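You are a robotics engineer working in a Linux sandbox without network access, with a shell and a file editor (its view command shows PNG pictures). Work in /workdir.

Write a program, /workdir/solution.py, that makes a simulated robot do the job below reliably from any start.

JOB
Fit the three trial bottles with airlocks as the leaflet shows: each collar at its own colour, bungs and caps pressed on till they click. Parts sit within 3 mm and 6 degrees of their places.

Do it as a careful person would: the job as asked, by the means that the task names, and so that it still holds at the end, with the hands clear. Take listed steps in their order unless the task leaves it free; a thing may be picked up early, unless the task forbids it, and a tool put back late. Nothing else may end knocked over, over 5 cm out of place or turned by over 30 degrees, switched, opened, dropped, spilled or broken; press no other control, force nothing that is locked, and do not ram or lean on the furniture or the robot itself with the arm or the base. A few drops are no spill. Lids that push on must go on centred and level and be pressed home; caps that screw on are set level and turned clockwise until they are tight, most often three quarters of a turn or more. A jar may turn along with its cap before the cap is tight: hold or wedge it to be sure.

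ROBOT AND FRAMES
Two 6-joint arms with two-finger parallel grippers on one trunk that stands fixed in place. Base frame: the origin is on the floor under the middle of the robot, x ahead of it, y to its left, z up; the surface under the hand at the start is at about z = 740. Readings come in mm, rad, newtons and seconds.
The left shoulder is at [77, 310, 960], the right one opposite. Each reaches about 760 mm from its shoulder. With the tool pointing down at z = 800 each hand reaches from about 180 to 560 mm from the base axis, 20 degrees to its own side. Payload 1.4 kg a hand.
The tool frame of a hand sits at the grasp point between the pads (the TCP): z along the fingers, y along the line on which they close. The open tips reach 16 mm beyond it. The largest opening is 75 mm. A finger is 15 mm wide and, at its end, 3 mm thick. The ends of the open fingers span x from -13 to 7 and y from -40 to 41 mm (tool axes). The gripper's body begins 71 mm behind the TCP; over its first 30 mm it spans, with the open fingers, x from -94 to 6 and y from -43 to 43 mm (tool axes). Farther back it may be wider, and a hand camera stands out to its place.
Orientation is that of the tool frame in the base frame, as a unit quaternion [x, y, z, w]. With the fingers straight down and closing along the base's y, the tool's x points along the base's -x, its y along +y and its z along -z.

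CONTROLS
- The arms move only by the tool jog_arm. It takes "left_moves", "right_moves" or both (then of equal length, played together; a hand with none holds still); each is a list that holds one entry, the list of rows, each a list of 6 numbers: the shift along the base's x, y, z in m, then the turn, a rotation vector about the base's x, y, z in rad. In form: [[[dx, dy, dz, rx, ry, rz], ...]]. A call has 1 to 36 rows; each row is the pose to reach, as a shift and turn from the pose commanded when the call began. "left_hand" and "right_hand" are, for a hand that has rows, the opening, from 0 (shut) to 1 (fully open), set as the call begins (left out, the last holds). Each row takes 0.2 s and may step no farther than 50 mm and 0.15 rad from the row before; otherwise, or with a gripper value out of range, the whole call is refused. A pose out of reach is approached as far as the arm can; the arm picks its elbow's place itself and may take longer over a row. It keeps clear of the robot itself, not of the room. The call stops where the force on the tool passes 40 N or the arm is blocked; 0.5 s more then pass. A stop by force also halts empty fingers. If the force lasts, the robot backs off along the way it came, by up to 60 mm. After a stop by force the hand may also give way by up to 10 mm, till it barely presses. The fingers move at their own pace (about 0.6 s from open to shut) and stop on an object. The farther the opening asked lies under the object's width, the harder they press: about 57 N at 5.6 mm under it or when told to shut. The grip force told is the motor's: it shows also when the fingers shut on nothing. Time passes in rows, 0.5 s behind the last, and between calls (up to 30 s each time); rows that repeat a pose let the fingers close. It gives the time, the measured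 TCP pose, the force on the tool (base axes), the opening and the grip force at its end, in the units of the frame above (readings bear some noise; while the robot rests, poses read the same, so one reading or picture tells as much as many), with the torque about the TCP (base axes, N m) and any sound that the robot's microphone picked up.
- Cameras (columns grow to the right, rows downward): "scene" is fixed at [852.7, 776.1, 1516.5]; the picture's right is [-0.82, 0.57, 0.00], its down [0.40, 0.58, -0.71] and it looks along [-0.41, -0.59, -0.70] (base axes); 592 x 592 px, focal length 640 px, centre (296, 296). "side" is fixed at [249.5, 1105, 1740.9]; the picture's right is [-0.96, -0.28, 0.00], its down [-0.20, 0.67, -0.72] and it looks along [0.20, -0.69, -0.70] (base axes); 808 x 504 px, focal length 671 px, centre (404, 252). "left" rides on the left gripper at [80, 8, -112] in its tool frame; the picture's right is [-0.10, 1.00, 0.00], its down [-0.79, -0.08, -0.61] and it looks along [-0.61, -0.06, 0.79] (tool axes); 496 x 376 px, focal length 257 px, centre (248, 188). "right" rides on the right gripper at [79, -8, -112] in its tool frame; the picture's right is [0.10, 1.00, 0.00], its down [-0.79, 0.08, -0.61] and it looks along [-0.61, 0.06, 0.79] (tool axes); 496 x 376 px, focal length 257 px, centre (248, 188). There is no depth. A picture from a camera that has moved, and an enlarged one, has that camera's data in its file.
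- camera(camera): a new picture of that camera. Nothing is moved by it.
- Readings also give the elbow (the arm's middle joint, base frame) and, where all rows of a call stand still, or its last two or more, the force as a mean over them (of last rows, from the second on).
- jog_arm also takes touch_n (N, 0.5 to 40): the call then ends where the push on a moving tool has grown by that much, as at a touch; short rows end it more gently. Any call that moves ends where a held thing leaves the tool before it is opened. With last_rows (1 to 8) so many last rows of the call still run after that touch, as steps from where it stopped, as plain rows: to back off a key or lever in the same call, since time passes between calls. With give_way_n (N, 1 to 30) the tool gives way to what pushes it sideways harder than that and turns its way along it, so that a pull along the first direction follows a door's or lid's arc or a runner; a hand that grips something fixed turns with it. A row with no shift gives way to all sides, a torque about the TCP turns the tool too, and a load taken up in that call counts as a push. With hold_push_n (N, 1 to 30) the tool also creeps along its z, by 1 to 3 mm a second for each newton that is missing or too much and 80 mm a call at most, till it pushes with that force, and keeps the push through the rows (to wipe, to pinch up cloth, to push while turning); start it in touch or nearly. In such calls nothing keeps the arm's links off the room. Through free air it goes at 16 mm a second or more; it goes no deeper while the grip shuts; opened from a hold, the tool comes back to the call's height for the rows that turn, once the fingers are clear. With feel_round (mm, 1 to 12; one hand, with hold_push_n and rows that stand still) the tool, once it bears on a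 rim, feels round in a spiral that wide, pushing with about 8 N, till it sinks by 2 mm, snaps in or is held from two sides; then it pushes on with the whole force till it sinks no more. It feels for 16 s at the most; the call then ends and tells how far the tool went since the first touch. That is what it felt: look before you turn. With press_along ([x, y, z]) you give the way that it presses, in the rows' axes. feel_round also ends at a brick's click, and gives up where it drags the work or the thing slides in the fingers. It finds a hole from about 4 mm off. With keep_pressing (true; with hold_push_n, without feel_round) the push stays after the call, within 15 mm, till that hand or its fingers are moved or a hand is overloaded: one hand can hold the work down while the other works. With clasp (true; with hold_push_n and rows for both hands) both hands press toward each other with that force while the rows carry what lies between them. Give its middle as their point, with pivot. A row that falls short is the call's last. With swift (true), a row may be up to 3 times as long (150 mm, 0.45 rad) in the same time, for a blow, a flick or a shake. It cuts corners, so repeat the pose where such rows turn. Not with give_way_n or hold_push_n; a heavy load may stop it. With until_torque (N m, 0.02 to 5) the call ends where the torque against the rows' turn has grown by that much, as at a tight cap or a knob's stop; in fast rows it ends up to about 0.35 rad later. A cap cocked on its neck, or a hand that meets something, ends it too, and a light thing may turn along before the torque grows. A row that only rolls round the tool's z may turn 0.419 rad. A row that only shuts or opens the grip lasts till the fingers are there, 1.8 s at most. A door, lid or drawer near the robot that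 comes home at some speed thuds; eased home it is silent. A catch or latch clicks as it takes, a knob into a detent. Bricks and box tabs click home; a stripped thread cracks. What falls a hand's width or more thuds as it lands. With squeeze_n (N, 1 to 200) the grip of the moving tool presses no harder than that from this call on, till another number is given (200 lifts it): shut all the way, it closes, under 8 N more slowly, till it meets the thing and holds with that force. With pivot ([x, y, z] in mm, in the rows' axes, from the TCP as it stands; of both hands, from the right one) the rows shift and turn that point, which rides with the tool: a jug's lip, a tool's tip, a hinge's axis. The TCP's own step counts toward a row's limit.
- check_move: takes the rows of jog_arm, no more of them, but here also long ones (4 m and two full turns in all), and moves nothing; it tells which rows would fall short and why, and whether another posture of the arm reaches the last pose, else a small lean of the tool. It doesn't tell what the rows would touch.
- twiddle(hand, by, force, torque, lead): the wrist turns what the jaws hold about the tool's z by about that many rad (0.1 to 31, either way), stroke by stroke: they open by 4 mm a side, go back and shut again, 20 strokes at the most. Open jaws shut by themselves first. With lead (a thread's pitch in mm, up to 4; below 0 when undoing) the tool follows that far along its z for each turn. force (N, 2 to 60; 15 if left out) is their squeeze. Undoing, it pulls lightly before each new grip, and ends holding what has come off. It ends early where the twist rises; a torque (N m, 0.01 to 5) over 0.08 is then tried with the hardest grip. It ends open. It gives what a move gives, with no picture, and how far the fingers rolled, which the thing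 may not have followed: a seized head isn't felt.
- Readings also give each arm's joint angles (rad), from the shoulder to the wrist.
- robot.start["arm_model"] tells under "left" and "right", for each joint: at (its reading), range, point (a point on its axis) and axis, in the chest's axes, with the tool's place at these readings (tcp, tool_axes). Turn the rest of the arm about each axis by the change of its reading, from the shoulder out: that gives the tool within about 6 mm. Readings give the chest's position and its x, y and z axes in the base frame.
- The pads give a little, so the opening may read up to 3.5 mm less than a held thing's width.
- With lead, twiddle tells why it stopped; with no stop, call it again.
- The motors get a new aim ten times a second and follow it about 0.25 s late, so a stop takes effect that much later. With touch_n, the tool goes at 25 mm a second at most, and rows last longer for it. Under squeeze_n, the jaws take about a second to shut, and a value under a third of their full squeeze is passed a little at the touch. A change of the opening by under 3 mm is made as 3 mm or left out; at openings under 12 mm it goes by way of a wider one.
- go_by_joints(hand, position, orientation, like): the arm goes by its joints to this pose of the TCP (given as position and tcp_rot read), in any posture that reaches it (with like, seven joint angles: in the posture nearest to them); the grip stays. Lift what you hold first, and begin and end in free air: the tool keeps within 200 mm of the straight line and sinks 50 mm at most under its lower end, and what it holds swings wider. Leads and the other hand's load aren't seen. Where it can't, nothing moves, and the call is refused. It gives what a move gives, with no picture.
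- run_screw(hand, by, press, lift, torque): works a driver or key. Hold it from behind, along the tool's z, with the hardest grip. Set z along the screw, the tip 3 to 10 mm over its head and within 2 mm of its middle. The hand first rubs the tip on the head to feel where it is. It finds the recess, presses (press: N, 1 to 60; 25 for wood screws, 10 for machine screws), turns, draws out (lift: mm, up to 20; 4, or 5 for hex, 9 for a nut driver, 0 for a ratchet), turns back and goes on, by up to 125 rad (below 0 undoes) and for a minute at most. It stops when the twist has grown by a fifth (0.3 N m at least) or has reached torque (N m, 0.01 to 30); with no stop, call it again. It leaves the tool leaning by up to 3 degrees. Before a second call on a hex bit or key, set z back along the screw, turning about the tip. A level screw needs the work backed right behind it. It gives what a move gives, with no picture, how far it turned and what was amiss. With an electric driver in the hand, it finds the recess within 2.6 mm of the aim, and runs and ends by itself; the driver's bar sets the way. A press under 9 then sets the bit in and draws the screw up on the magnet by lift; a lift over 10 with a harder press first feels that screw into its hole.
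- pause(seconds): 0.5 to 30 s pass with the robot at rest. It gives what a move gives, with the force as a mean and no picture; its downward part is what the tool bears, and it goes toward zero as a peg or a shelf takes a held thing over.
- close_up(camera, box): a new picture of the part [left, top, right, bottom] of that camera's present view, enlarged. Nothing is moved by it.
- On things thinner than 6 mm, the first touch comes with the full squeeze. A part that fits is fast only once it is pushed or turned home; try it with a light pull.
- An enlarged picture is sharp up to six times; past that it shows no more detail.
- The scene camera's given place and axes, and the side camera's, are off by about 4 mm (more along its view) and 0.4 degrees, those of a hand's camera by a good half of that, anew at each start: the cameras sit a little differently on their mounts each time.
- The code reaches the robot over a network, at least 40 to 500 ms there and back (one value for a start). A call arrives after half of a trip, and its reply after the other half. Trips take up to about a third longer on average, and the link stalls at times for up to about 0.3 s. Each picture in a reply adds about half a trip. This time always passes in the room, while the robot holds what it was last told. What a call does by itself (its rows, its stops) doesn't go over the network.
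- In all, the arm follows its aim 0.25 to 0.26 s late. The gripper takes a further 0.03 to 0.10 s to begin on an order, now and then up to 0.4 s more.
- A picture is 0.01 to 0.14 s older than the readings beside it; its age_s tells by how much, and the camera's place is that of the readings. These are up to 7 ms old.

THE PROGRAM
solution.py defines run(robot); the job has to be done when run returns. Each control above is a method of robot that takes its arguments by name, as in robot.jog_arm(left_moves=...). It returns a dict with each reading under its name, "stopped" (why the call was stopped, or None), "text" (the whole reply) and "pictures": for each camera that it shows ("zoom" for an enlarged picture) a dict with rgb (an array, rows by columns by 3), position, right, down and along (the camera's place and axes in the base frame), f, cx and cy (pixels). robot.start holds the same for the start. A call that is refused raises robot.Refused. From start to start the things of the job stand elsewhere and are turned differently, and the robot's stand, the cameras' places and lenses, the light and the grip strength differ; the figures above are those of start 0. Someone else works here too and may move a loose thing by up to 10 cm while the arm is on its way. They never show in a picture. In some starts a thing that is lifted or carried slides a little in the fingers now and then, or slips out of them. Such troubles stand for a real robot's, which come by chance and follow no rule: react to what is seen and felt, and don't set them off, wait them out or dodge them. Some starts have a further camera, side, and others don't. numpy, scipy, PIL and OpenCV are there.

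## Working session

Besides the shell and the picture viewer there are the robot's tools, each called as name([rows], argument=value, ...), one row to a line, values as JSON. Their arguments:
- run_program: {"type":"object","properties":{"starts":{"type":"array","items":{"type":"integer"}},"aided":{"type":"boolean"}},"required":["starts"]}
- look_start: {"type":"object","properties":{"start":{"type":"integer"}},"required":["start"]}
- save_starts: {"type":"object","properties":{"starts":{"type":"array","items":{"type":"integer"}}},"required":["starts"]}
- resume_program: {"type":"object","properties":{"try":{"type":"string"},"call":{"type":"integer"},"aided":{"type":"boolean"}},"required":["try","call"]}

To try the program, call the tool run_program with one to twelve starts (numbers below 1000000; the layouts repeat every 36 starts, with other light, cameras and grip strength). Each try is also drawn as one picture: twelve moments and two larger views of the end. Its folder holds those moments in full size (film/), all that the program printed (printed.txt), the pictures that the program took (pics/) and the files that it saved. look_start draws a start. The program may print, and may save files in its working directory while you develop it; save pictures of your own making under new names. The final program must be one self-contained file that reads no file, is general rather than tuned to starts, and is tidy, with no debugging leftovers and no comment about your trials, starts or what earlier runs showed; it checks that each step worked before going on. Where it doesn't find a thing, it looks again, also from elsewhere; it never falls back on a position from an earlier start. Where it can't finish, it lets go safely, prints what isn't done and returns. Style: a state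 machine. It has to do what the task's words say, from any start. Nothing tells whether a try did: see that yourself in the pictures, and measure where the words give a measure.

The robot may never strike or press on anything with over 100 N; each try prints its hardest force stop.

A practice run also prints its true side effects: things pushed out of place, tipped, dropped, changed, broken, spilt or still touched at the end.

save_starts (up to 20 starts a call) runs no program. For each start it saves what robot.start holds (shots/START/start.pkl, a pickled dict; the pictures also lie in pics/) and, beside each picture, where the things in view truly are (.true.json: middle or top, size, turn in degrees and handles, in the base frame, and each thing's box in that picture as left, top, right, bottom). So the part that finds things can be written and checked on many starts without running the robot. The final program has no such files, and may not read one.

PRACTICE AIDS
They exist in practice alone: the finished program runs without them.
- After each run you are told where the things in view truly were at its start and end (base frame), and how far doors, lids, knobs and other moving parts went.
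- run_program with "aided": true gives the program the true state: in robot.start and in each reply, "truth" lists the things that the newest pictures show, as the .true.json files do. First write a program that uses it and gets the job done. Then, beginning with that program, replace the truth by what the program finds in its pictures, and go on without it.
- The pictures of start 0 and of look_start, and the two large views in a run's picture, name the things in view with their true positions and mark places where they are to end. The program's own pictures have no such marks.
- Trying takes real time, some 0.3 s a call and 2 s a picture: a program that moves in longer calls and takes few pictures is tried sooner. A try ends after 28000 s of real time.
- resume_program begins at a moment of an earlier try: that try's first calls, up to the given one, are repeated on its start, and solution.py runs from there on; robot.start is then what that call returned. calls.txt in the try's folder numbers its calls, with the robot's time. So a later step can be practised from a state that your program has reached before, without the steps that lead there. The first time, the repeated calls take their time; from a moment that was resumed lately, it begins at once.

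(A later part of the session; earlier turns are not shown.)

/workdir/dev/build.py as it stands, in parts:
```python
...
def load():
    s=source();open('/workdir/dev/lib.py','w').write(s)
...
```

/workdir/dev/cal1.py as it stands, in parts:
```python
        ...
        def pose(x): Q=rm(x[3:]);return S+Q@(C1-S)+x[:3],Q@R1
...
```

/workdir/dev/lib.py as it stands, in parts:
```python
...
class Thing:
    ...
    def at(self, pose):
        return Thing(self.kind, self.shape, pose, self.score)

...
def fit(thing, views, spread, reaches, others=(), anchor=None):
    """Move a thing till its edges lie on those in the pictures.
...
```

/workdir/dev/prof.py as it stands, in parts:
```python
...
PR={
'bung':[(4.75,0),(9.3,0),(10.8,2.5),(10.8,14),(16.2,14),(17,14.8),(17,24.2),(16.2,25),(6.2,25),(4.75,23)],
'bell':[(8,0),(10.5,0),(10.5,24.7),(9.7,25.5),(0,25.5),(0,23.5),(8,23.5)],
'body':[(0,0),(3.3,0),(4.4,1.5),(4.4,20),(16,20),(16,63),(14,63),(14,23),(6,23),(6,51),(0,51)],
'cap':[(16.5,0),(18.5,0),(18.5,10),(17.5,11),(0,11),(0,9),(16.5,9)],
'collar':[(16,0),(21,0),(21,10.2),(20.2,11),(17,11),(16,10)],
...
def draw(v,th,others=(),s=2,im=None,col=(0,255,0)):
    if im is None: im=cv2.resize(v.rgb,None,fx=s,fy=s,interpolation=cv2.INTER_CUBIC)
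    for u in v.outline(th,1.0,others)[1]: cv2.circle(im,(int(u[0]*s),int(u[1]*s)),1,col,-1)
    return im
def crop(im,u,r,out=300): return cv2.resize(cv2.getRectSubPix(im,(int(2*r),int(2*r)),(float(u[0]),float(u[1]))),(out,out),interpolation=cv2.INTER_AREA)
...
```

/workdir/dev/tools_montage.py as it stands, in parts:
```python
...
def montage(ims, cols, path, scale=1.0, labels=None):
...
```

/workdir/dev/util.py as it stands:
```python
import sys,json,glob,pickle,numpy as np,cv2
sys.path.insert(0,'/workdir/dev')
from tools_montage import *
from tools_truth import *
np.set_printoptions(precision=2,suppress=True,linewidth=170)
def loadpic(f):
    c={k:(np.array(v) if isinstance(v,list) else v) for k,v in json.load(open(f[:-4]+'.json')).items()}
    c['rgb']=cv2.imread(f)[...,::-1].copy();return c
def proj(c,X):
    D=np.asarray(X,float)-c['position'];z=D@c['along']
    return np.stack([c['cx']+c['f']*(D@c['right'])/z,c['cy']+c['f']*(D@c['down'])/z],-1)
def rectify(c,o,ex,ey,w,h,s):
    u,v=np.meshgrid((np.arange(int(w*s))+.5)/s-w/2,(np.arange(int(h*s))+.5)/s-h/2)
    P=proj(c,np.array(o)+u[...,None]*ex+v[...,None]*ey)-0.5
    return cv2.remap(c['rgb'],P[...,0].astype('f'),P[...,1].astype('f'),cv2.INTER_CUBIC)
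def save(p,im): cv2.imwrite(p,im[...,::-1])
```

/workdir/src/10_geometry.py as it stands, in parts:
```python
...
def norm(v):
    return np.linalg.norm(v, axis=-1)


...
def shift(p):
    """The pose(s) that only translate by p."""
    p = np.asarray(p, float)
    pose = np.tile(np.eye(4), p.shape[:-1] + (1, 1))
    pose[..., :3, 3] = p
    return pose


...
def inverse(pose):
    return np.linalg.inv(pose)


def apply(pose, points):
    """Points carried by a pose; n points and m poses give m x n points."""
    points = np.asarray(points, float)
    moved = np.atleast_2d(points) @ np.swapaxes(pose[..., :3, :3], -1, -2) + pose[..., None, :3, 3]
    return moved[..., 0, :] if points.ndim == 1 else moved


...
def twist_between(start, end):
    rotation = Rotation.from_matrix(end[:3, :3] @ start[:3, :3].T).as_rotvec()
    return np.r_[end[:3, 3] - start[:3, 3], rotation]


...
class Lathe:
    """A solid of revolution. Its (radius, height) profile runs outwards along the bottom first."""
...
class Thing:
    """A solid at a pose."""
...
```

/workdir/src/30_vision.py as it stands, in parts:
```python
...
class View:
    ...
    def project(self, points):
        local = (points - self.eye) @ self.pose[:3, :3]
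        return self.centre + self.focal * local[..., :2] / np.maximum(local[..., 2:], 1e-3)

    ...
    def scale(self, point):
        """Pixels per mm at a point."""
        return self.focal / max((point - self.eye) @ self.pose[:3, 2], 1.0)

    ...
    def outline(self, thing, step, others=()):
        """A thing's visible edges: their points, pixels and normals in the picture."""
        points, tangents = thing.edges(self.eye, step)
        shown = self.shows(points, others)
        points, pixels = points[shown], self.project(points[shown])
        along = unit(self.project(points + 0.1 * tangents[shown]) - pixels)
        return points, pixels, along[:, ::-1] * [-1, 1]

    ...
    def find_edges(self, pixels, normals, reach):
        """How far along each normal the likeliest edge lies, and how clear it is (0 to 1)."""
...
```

View /workdir/tmp/a.png

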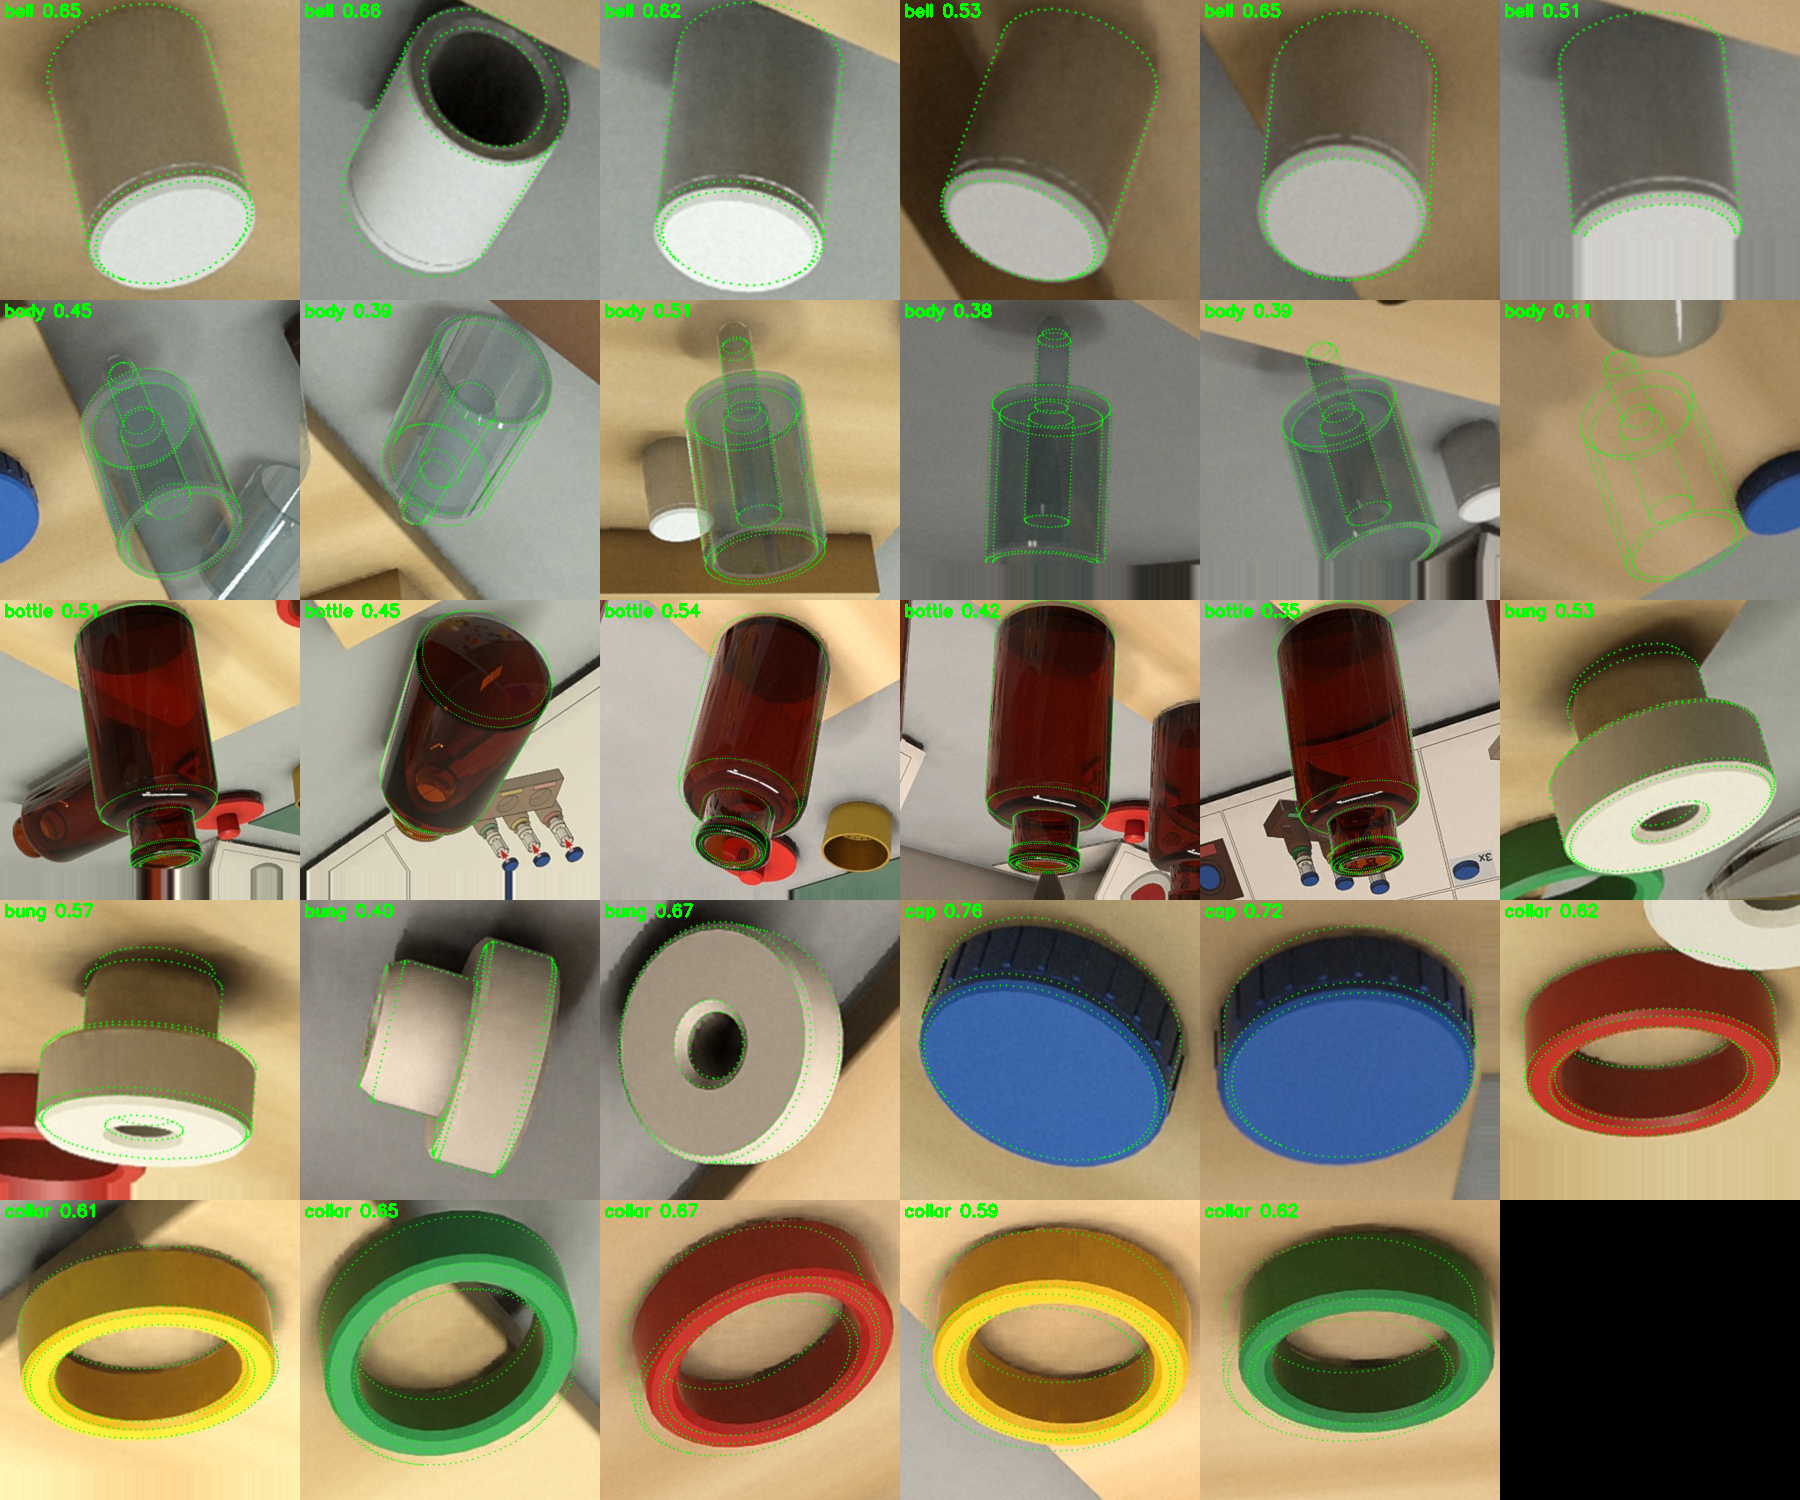

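```bash
cd /workdir/dev; cat > prof2.py <<'EOF'
from prof import *
def refine_profile(kind,prof,sights,fix,rounds=(1.2,1,.8,.6,.5,.5),sig=.7):
    prof=np.array(prof,float);n=len(prof);p0=prof.copy()
    for reach in rounds:
        sh=Lathe(prof,kind=='body');H=np.zeros((2*n,2*n));g=np.zeros(2*n);ms=[]
        for s in sights:
            v,th,spread,anchor,others=s;th=Thing(kind,sh,th.pose);F=fit(th,[v],spread,[reach,reach],others,anchor=anchor);th=s[1]=F.thing;ms.append(F.match)
            X,u,nn=v.outline(th,1.0,others);sc=v.scale(th.place)
            if len(X)<10: continue
            gap,cl=v.find_edges(u,nn,max(reach*sc,1.5))
            d=(X-v.eye)@v.pose[:3,2];push=np.c_[nn*v.focal,-((u-v.centre)*nn).sum(1)]@v.pose[:3,:3].T/d[:,None]
            Jp=np.c_[push,np.cross(X-th.place,push)];L=apply(inverse(th.pose),X);rz_=np.c_[norm(L[:,:2]),L[:,2]];pl=push@th.pose[:3,:3]
            pr=(pl[:,:2]*L[:,:2]).sum(1)/rz_[:,0];pz=pl[:,2];e=sh.end-sh.start
            t=np.clip(((rz_[:,None]-sh.start)*e).sum(2)/(e*e).sum(1),0,1);k=norm(rz_[:,None]-sh.start-t[...,None]*e).argmin(1);t=t[np.arange(len(k)),k];Jv=np.zeros((len(k),2*n));i=np.arange(len(k))
            for kk,w in((k,1-t),((k+1)%n,t)): Jv[i,2*kk]+=w*pr;Jv[i,2*kk+1]+=w*pz
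            no=max(.5,.15*sc);w=cl/(1+(gap/max(.5*reach*sc,.8))**2)**2/no**2/4
            A=Jp.T@(Jp*w[:,None])+np.diag(spread**-2.);B=Jp.T@(Jv*w[:,None]);Ai=np.linalg.inv(A)
            gp=Jp.T@(w*gap)-spread**-2.*twist_between(anchor,th.pose)
            H+=Jv.T@(Jv*w[:,None])-B.T@Ai@B;g+=Jv.T@(w*gap)-B.T@Ai@gp
        S=np.full((n,2),sig);S[p0[:,0]==0,0]=1e-4
        for i,j in fix: S[i,j]=1e-3
        P=S.ravel()**-2;prof+=np.linalg.solve(H+np.diag(P),g-P*(prof-p0).ravel()).reshape(n,2);prof[p0[:,0]==0,0]=0
    sd=np.sqrt(np.diag(np.linalg.inv(H+np.diag(P)))).reshape(n,2)
    print(kind,len(sights),'match %.2f'%np.mean(ms),' '.join('(%.2f,%.2f)%s'%(*a,'?' if b.max()>.3 else '') for a,b in zip(prof,sd)))
    return prof
if __name__=='__main__':
  data=pickle.load(open('/workdir/tmp/prof.pkl','rb'));ims=[]
  FIX={'bung':[(7,1),(8,1)],'bell':[(3,1),(4,1)],'body':[(5,1),(6,1)],'cap':[(3,1),(4,1)],'collar':[(3,1),(4,1)],'bottle':[(10,1),(11,1)]}
  for kind in PR:
    S=[]
    for k,v,F,t,cam,n,i in data:
        if k!=kind or F.match<.3: continue
        v.doubt=.01;sp=np.array([3,3,3]+[.1 if t['tilt'] else .01]*3)*(1 if cam in('left','right') else 1.5)
        best=None
        for d in itertools.product((-2,0,2),repeat=2):
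            G=fit(F.thing.at(shift(v.pose[:3,:2]@d)@F.thing.pose),[v],sp,[2,1.5,1,.7],anchor=F.thing.pose)
            if best is None or G.match>best.match: best=G
        S.append([v,best.thing,sp,F.thing.pose,()])
    PR[kind]=refine_profile(kind,PR[kind],S,FIX[kind])
    for v,th,*_ in sorted(S,key=lambda s:-s[0].scale(s[1].place))[:2]: ims.append(crop(draw(v,th,s=3),v.project(th.place)*3,th.shape.bound*v.scale(th.place)*3.3,440))
  montage(ims,4,'/workdir/tmp/a.png')
EOF
time python3 prof2.py
```

```text
bung 12 match 0.70 (4.74,0.70)? (9.08,-0.16) (10.59,2.53) (10.70,14.39) (16.95,13.82) (17.02,14.80)? (16.98,23.89) (16.02,25.00) (6.31,25.00) (4.80,23.40)
bell 18 match 0.73 (7.53,0.84) (10.30,-0.08) (10.39,24.29) (9.52,25.50) (0.00,25.50) (0.00,23.50)? (8.00,23.50)?
body 14 match 0.39 (0.00,0.00)? (3.39,0.58) (4.39,1.55) (4.56,20.52) (15.89,20.82) (15.91,63.00) (13.92,63.00) (13.90,23.54) (6.15,23.48) (5.93,51.32) (0.00,51.00)?
cap 5 match 0.81 (16.50,0.00)? (19.07,0.37) (18.93,9.83) (18.03,11.00) (0.00,11.00) (0.00,9.00)? (16.50,9.00)?
collar 18 match 0.83 (16.31,-0.65) (20.87,0.46) (20.99,10.10) (20.22,11.00) (16.74,11.00) (15.54,9.72)
bottle 17 match 0.55 (0.00,0.00)? (23.93,0.86) (25.89,2.32) (25.92,71.04) (24.78,75.96) (21.09,79.12) (14.11,80.22) (14.04,94.43) (14.69,95.09) (14.91,98.88) (14.11,100.00) (11.65,100.00) (11.21,98.91) (10.37,79.80)? (0.00,80.00)?
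real	0m12.514s
user	0m11.986s
sys	0m0.716s
```

View /workdir/tmp/a.png

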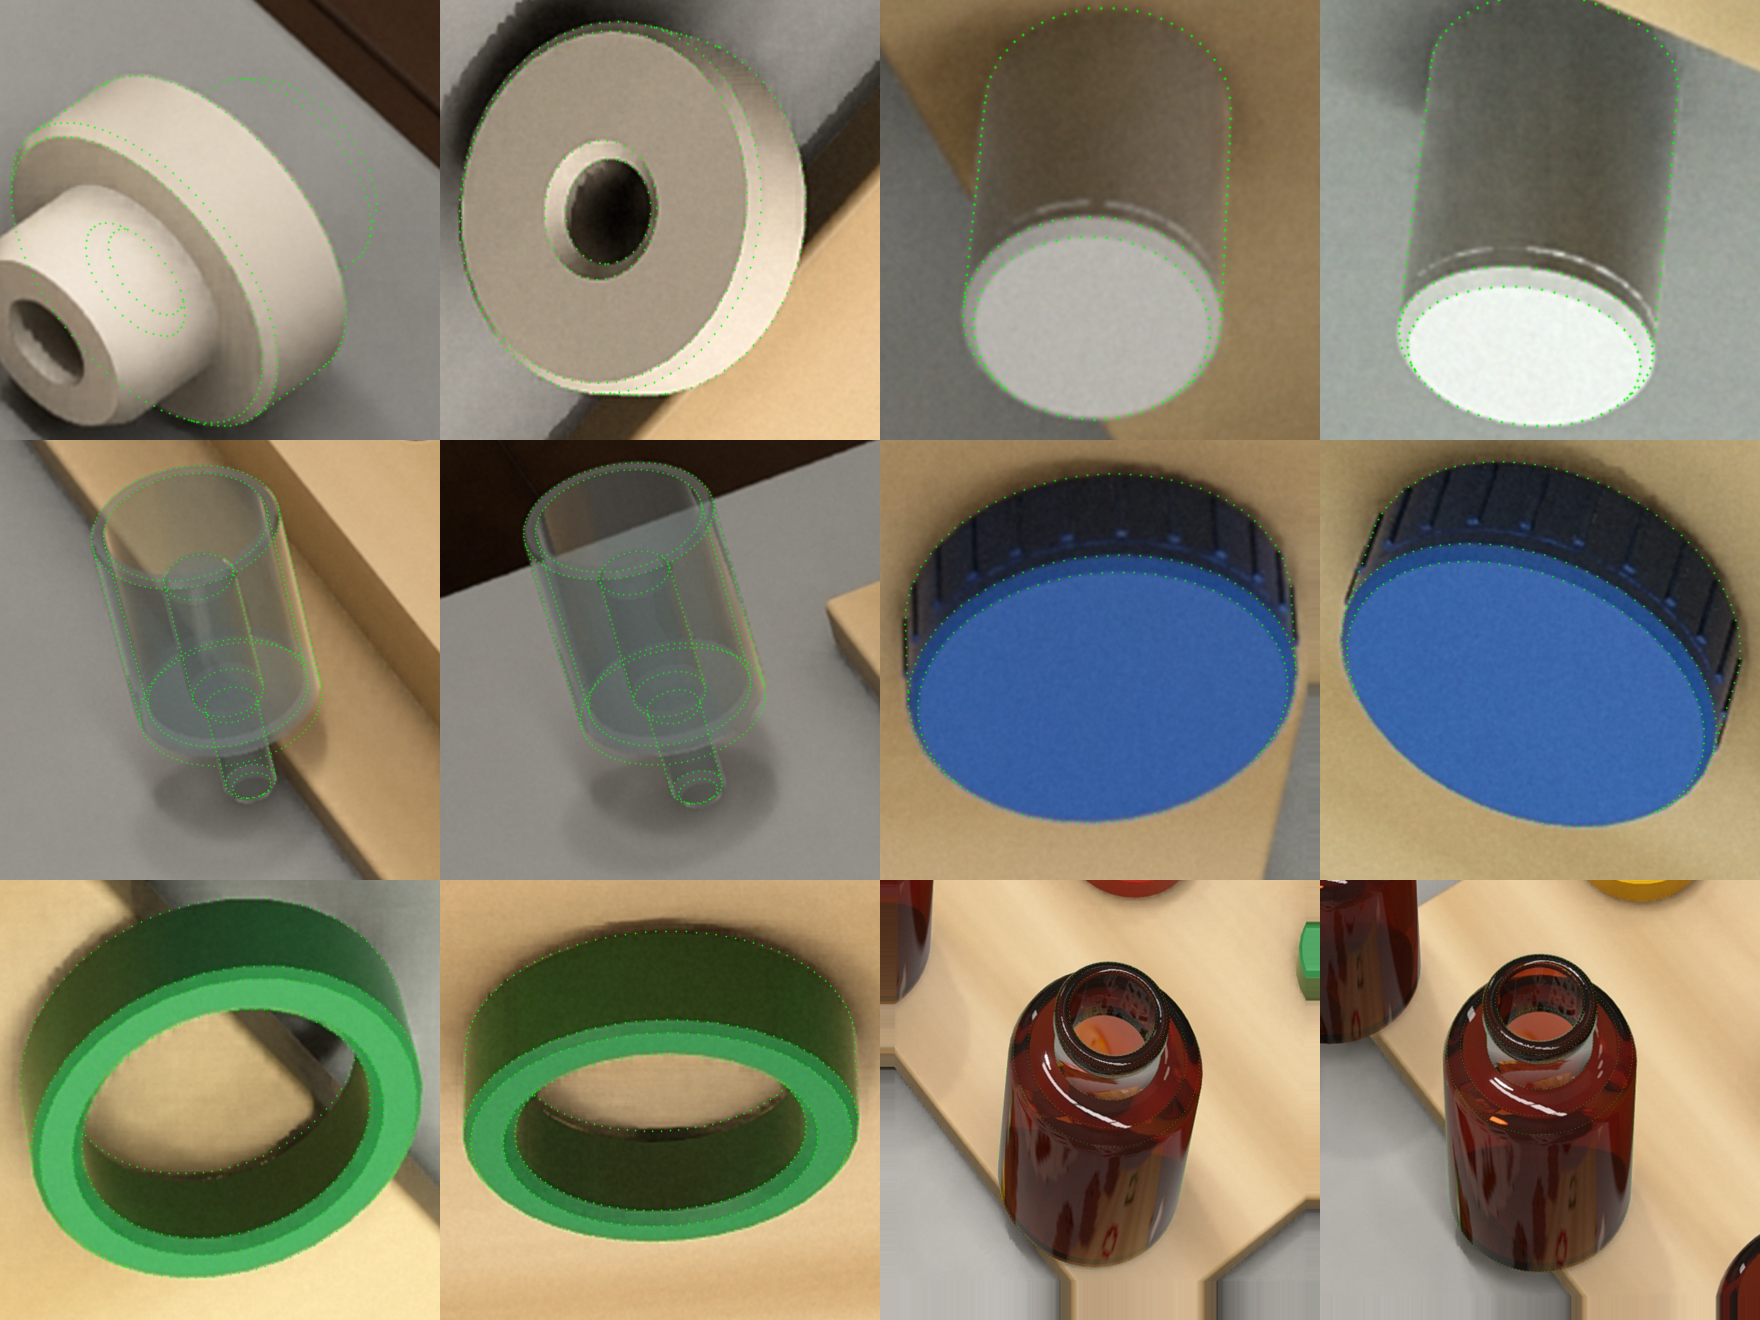

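```bash
cd /workdir; ls; ls dev src runs; cat src/00_head.py src/10_geometry.py
```

```text
dev
pics
runs
shots
solution.py
src
start0
tmp
dev:
__pycache__
build.py
cal1.py
cal2.py
fit0.py
hand1.py
hand2.py
kin0.py
lib.py
prof.py
prof2.py
tools_montage.py
tools_truth.py
util.py

runs:
003_start7
004_start0
005_start23
005_start7
006_start0
006_start6
007_start0
008_start0

src:
00_head.py
10_geometry.py
30_vision.py
"""Fit three trial bottles with airlocks, in the order that the leaflet shows.

Lengths are in mm and angles in rad. A pose is a 4x4 matrix. The world frame is the robot's
base frame, pinned to the bottle stand: both arms are calibrated against the stand.
"""
import heapq
import itertools
from dataclasses import dataclass, field
from functools import cached_property

import cv2
import numpy as np
from scipy.optimize import least_squares
from scipy.spatial import ConvexHull
from scipy.spatial.transform import Rotation

DEG = np.pi / 180
EX, EY, UP = np.eye(3)
# ---------------------------------------------------------------------------------------------
# Geometry
# ---------------------------------------------------------------------------------------------

def norm(v):
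    return np.linalg.norm(v, axis=-1)


def unit(v):
    return v / (norm(v)[..., None] + 1e-12)


def angle_between(a, b):
    return np.arccos(np.clip(np.dot(a, b), -1, 1))


def shift(p):
    """The pose(s) that only translate by p."""
    p = np.asarray(p, float)
    pose = np.tile(np.eye(4), p.shape[:-1] + (1, 1))
    pose[..., :3, 3] = p
    return pose


def turn(axis, angle=1.0):
    """The pose(s) that only turn, by the rotation vector axis * angle."""
    vector = np.asarray(angle, float)[..., None] * axis
    pose = shift(np.zeros_like(vector))
    matrices = Rotation.from_rotvec(vector.reshape(-1, 3)).as_matrix()
    pose[..., :3, :3] = matrices.reshape(vector.shape + (3,))
    return pose


def inverse(pose):
    return np.linalg.inv(pose)


def apply(pose, points):
    """Points carried by a pose; n points and m poses give m x n points."""
    points = np.asarray(points, float)
    moved = np.atleast_2d(points) @ np.swapaxes(pose[..., :3, :3], -1, -2) + pose[..., None, :3, 3]
    return moved[..., 0, :] if points.ndim == 1 else moved


def nudge(pose, twist):
    """A pose shifted by twist[:3] and turned about its own origin by twist[3:] (world axes)."""
    moved = turn(np.asarray(twist[3:], float)) @ pose
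    moved[:3, 3] = pose[:3, 3] + twist[:3]
    return moved


def twist_between(start, end):
    rotation = Rotation.from_matrix(end[:3, :3] @ start[:3, :3].T).as_rotvec()
    return np.r_[end[:3, 3] - start[:3, 3], rotation]


def leaning(place, heading=0.0, tilt=0.0):
    """The pose at a place whose z axis leans by tilt towards a compass heading."""
    return shift(place) @ turn(UP, heading) @ turn(EY, tilt)


def line_points(start, end, step):
    count = max(2, int(norm(end - start) / step))
    share = (np.arange(count)[:, None] + 0.5) / count
    return start + share * (end - start), np.tile(unit(end - start), (count, 1))


def circle_points(radius, height, step):
    count = max(12, int(2 * np.pi * radius / step))
    angle = (np.arange(count) + 0.3) * 2 * np.pi / count
    cos, sin = np.cos(angle), np.sin(angle)
    return np.c_[radius * cos, radius * sin, np.full(count, height)], np.c_[-sin, cos, 0 * cos]


def joined(pieces):
    """One (points, tangents) pair from a list of them."""
    pieces = list(pieces) + [(np.zeros((0, 3)), np.zeros((0, 3)))]
    return np.vstack([p[0] for p in pieces]), np.vstack([p[1] for p in pieces])


class Lathe:
    """A solid of revolution. Its (radius, height) profile runs outwards along the bottom first."""

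    def __init__(self, profile, translucent=False, crease=25 * DEG):
        self.start = np.array(profile, float)
        self.height = self.start[:, 1].max()
        self.start[:, 1] -= self.height / 2
        self.end = np.roll(self.start, -1, axis=0)
        self.normal = unit((self.end - self.start)[:, ::-1] * [1, -1])
        self.level = (self.normal * self.start).sum(1)
        self.radius = self.start[:, 0].max()
        self.bound = norm(self.start).max()
        self.translucent, self.crease = translucent, crease

    def edges(self, eye, step):
        """Points and tangents of the creases and contours that show from a point of view."""
        pieces = []
        reach, bearing = np.hypot(eye[0], eye[1]), np.arctan2(eye[1], eye[0])
        for i, (radius, height) in enumerate(self.start):
            if radius > 0:
                points, tangents = circle_points(radius, height, step)
                seen_from = np.c_[points[:, :2] @ eye[:2] / radius, np.full(len(points), eye[2])]
                before, after = (seen_from @ self.normal[k] > self.level[k] for k in (i - 1, i))
                sharp = angle_between(self.normal[i - 1], self.normal[i]) > self.crease
                shows = (before != after) | (sharp & (before | self.translucent))
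                pieces.append((points[shows], tangents[shows]))
            outward, upward = self.normal[i]
            grazing = (self.level[i] - upward * eye[2]) / (outward * reach + 1e-9)
            if abs(grazing) < 1 and radius > 0 and norm(self.end[i] - self.start[i]) > step / 2:
                for side in (-1, 1):
                    spin = turn(UP, bearing + side * np.arccos(grazing))[:3, [0, 2]]
                    pieces.append(line_points(spin @ self.start[i], spin @ self.end[i], step))
        points, tangents = joined(pieces)
        shows = ~self.hides(points, eye)
        return points[shows], tangents[shows]

    def hides(self, points, eye):
        """Whether the solid stands between each point and the eye."""
        hidden = np.zeros(len(points), bool)
        if self.translucent:
            return hidden
        ray = unit(eye - points)
        outward, upward = self.normal.T
        base, slope = self.level - upward * points[:, 2:], -upward * ray[:, 2:]
        flat, flat_ray = points[:, None, :2], ray[:, None, :2]
        a = outward ** 2 * (flat_ray ** 2).sum(2) - slope ** 2 + 1e-12
        b = outward ** 2 * (flat * flat_ray).sum(2) - base * slope
        c = outward ** 2 * (flat ** 2).sum(2) - base ** 2
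        root = np.sqrt(np.maximum(b * b - a * c, 0))
        for far in ((-b + root) / a, (-b - root) / a):
            hit = points[:, None] + far[..., None] * ray[:, None]
            hit = np.dstack([norm(hit[..., :2]), hit[..., 2]])
            detour = norm(hit - self.start) + norm(hit - self.end) - norm(self.end - self.start)
            hidden |= ((detour < 1e-3) & (far > 0.7) & (far < norm(eye - points)[:, None])).any(1)
        return hidden

    @cached_property
    def distance_map(self):
        """Signed distance to the profile on a grid of 0.25 mm, with 20 mm of border."""
        outline = (self.start + [0, self.height / 2 + 20]) * 4 - 0.5
        size = (int(self.height + 40) * 4, int(self.radius + 20) * 4)
        inside = cv2.fillPoly(np.zeros(size, np.uint8), [np.int32(outline * 16)], 1, shift=4)
        return (cv2.distanceTransform(1 - inside, cv2.DIST_L2, 0)
                - cv2.distanceTransform(inside, cv2.DIST_L2, 0)) / 4

    def distance(self, points):
        rows, columns = self.distance_map.shape
        column, row = norm(points[..., :2]) * 4, (points[..., 2] + self.height / 2 + 20) * 4
        near_column, near_row = np.clip(column, 0, columns - 1), np.clip(row, 0, rows - 1)
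        return (self.distance_map[near_row.astype(int), near_column.astype(int)]
                + np.hypot(column - near_column, row - near_row) / 4)

    def surface(self, step):
        """Points spread over the surface."""
        rings = [point for start, end in zip(self.start, self.end)
                 for point in np.linspace(start, end, int(norm(end - start) / step) + 1, False)]
        return np.vstack([circle_points(radius, height, step)[0] for radius, height in rings])


class Block:
    """A convex solid, with markings (a function of the step that gives their edges) on top."""

    def __init__(self, corners, markings=None):
        self.corners = np.array(corners, float)
        hull = ConvexHull(self.corners)
        self.planes = np.unique(hull.equations.round(5), axis=0)
        self.bound = norm(self.corners).max()
        self.markings = markings
        self.creases = []
        for i, face in enumerate(hull.simplices):
            for k, j in enumerate(hull.neighbors[i]):
                if i < j and hull.equations[i, :3] @ hull.equations[j, :3] < 0.99:
                    self.creases.append((self.corners[np.delete(face, k)], hull.equations[[i, j]]))

    def edges(self, eye, step):
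        pieces = [line_points(*ends, step) for ends, faces in self.creases
                  if (faces[:, :3] @ eye + faces[:, 3] > 0).any()]
        return joined(pieces + (self.markings(step) if self.markings else []))

    def hides(self, points, eye):
        start = points @ self.planes[:, :3].T + self.planes[:, 3] + 0.05
        end = self.planes[:, :3] @ eye + self.planes[:, 3] + 0.05
        crossing = start / (start - end + 1e-12)
        enters = np.where(start > end, crossing, 0).max(1)
        leaves = np.where(start <= end, crossing, 1).min(1)
        return np.maximum(enters, 0) < np.minimum(leaves, 1)

    def distance(self, points):
        return (points @ self.planes[:, :3].T + self.planes[:, 3]).max(-1)


def box(xs, ys, zs, markings=None):
    return Block(list(itertools.product(xs, ys, zs)), markings)


@dataclass(eq=False)
class Thing:
    """A solid at a pose."""
    kind: str
    shape: object
    pose: np.ndarray
    score: float = 0.0

    @property
    def place(self):
        return self.pose[:3, 3]

    @property
    def axis(self):
        return self.pose[:3, 2]

    def at(self, pose):
        return Thing(self.kind, self.shape, pose, self.score)

    def edges(self, eye, step):
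        points, tangents = self.shape.edges(apply(inverse(self.pose), eye), step)
        return apply(self.pose, points), tangents @ self.pose[:3, :3].T

    def hides(self, points, eye):
        local = inverse(self.pose)
        return self.shape.hides(apply(local, points), apply(local, eye))

    def distance(self, points):
        return self.shape.distance((points - self.place) @ self.pose[:3, :3])
```

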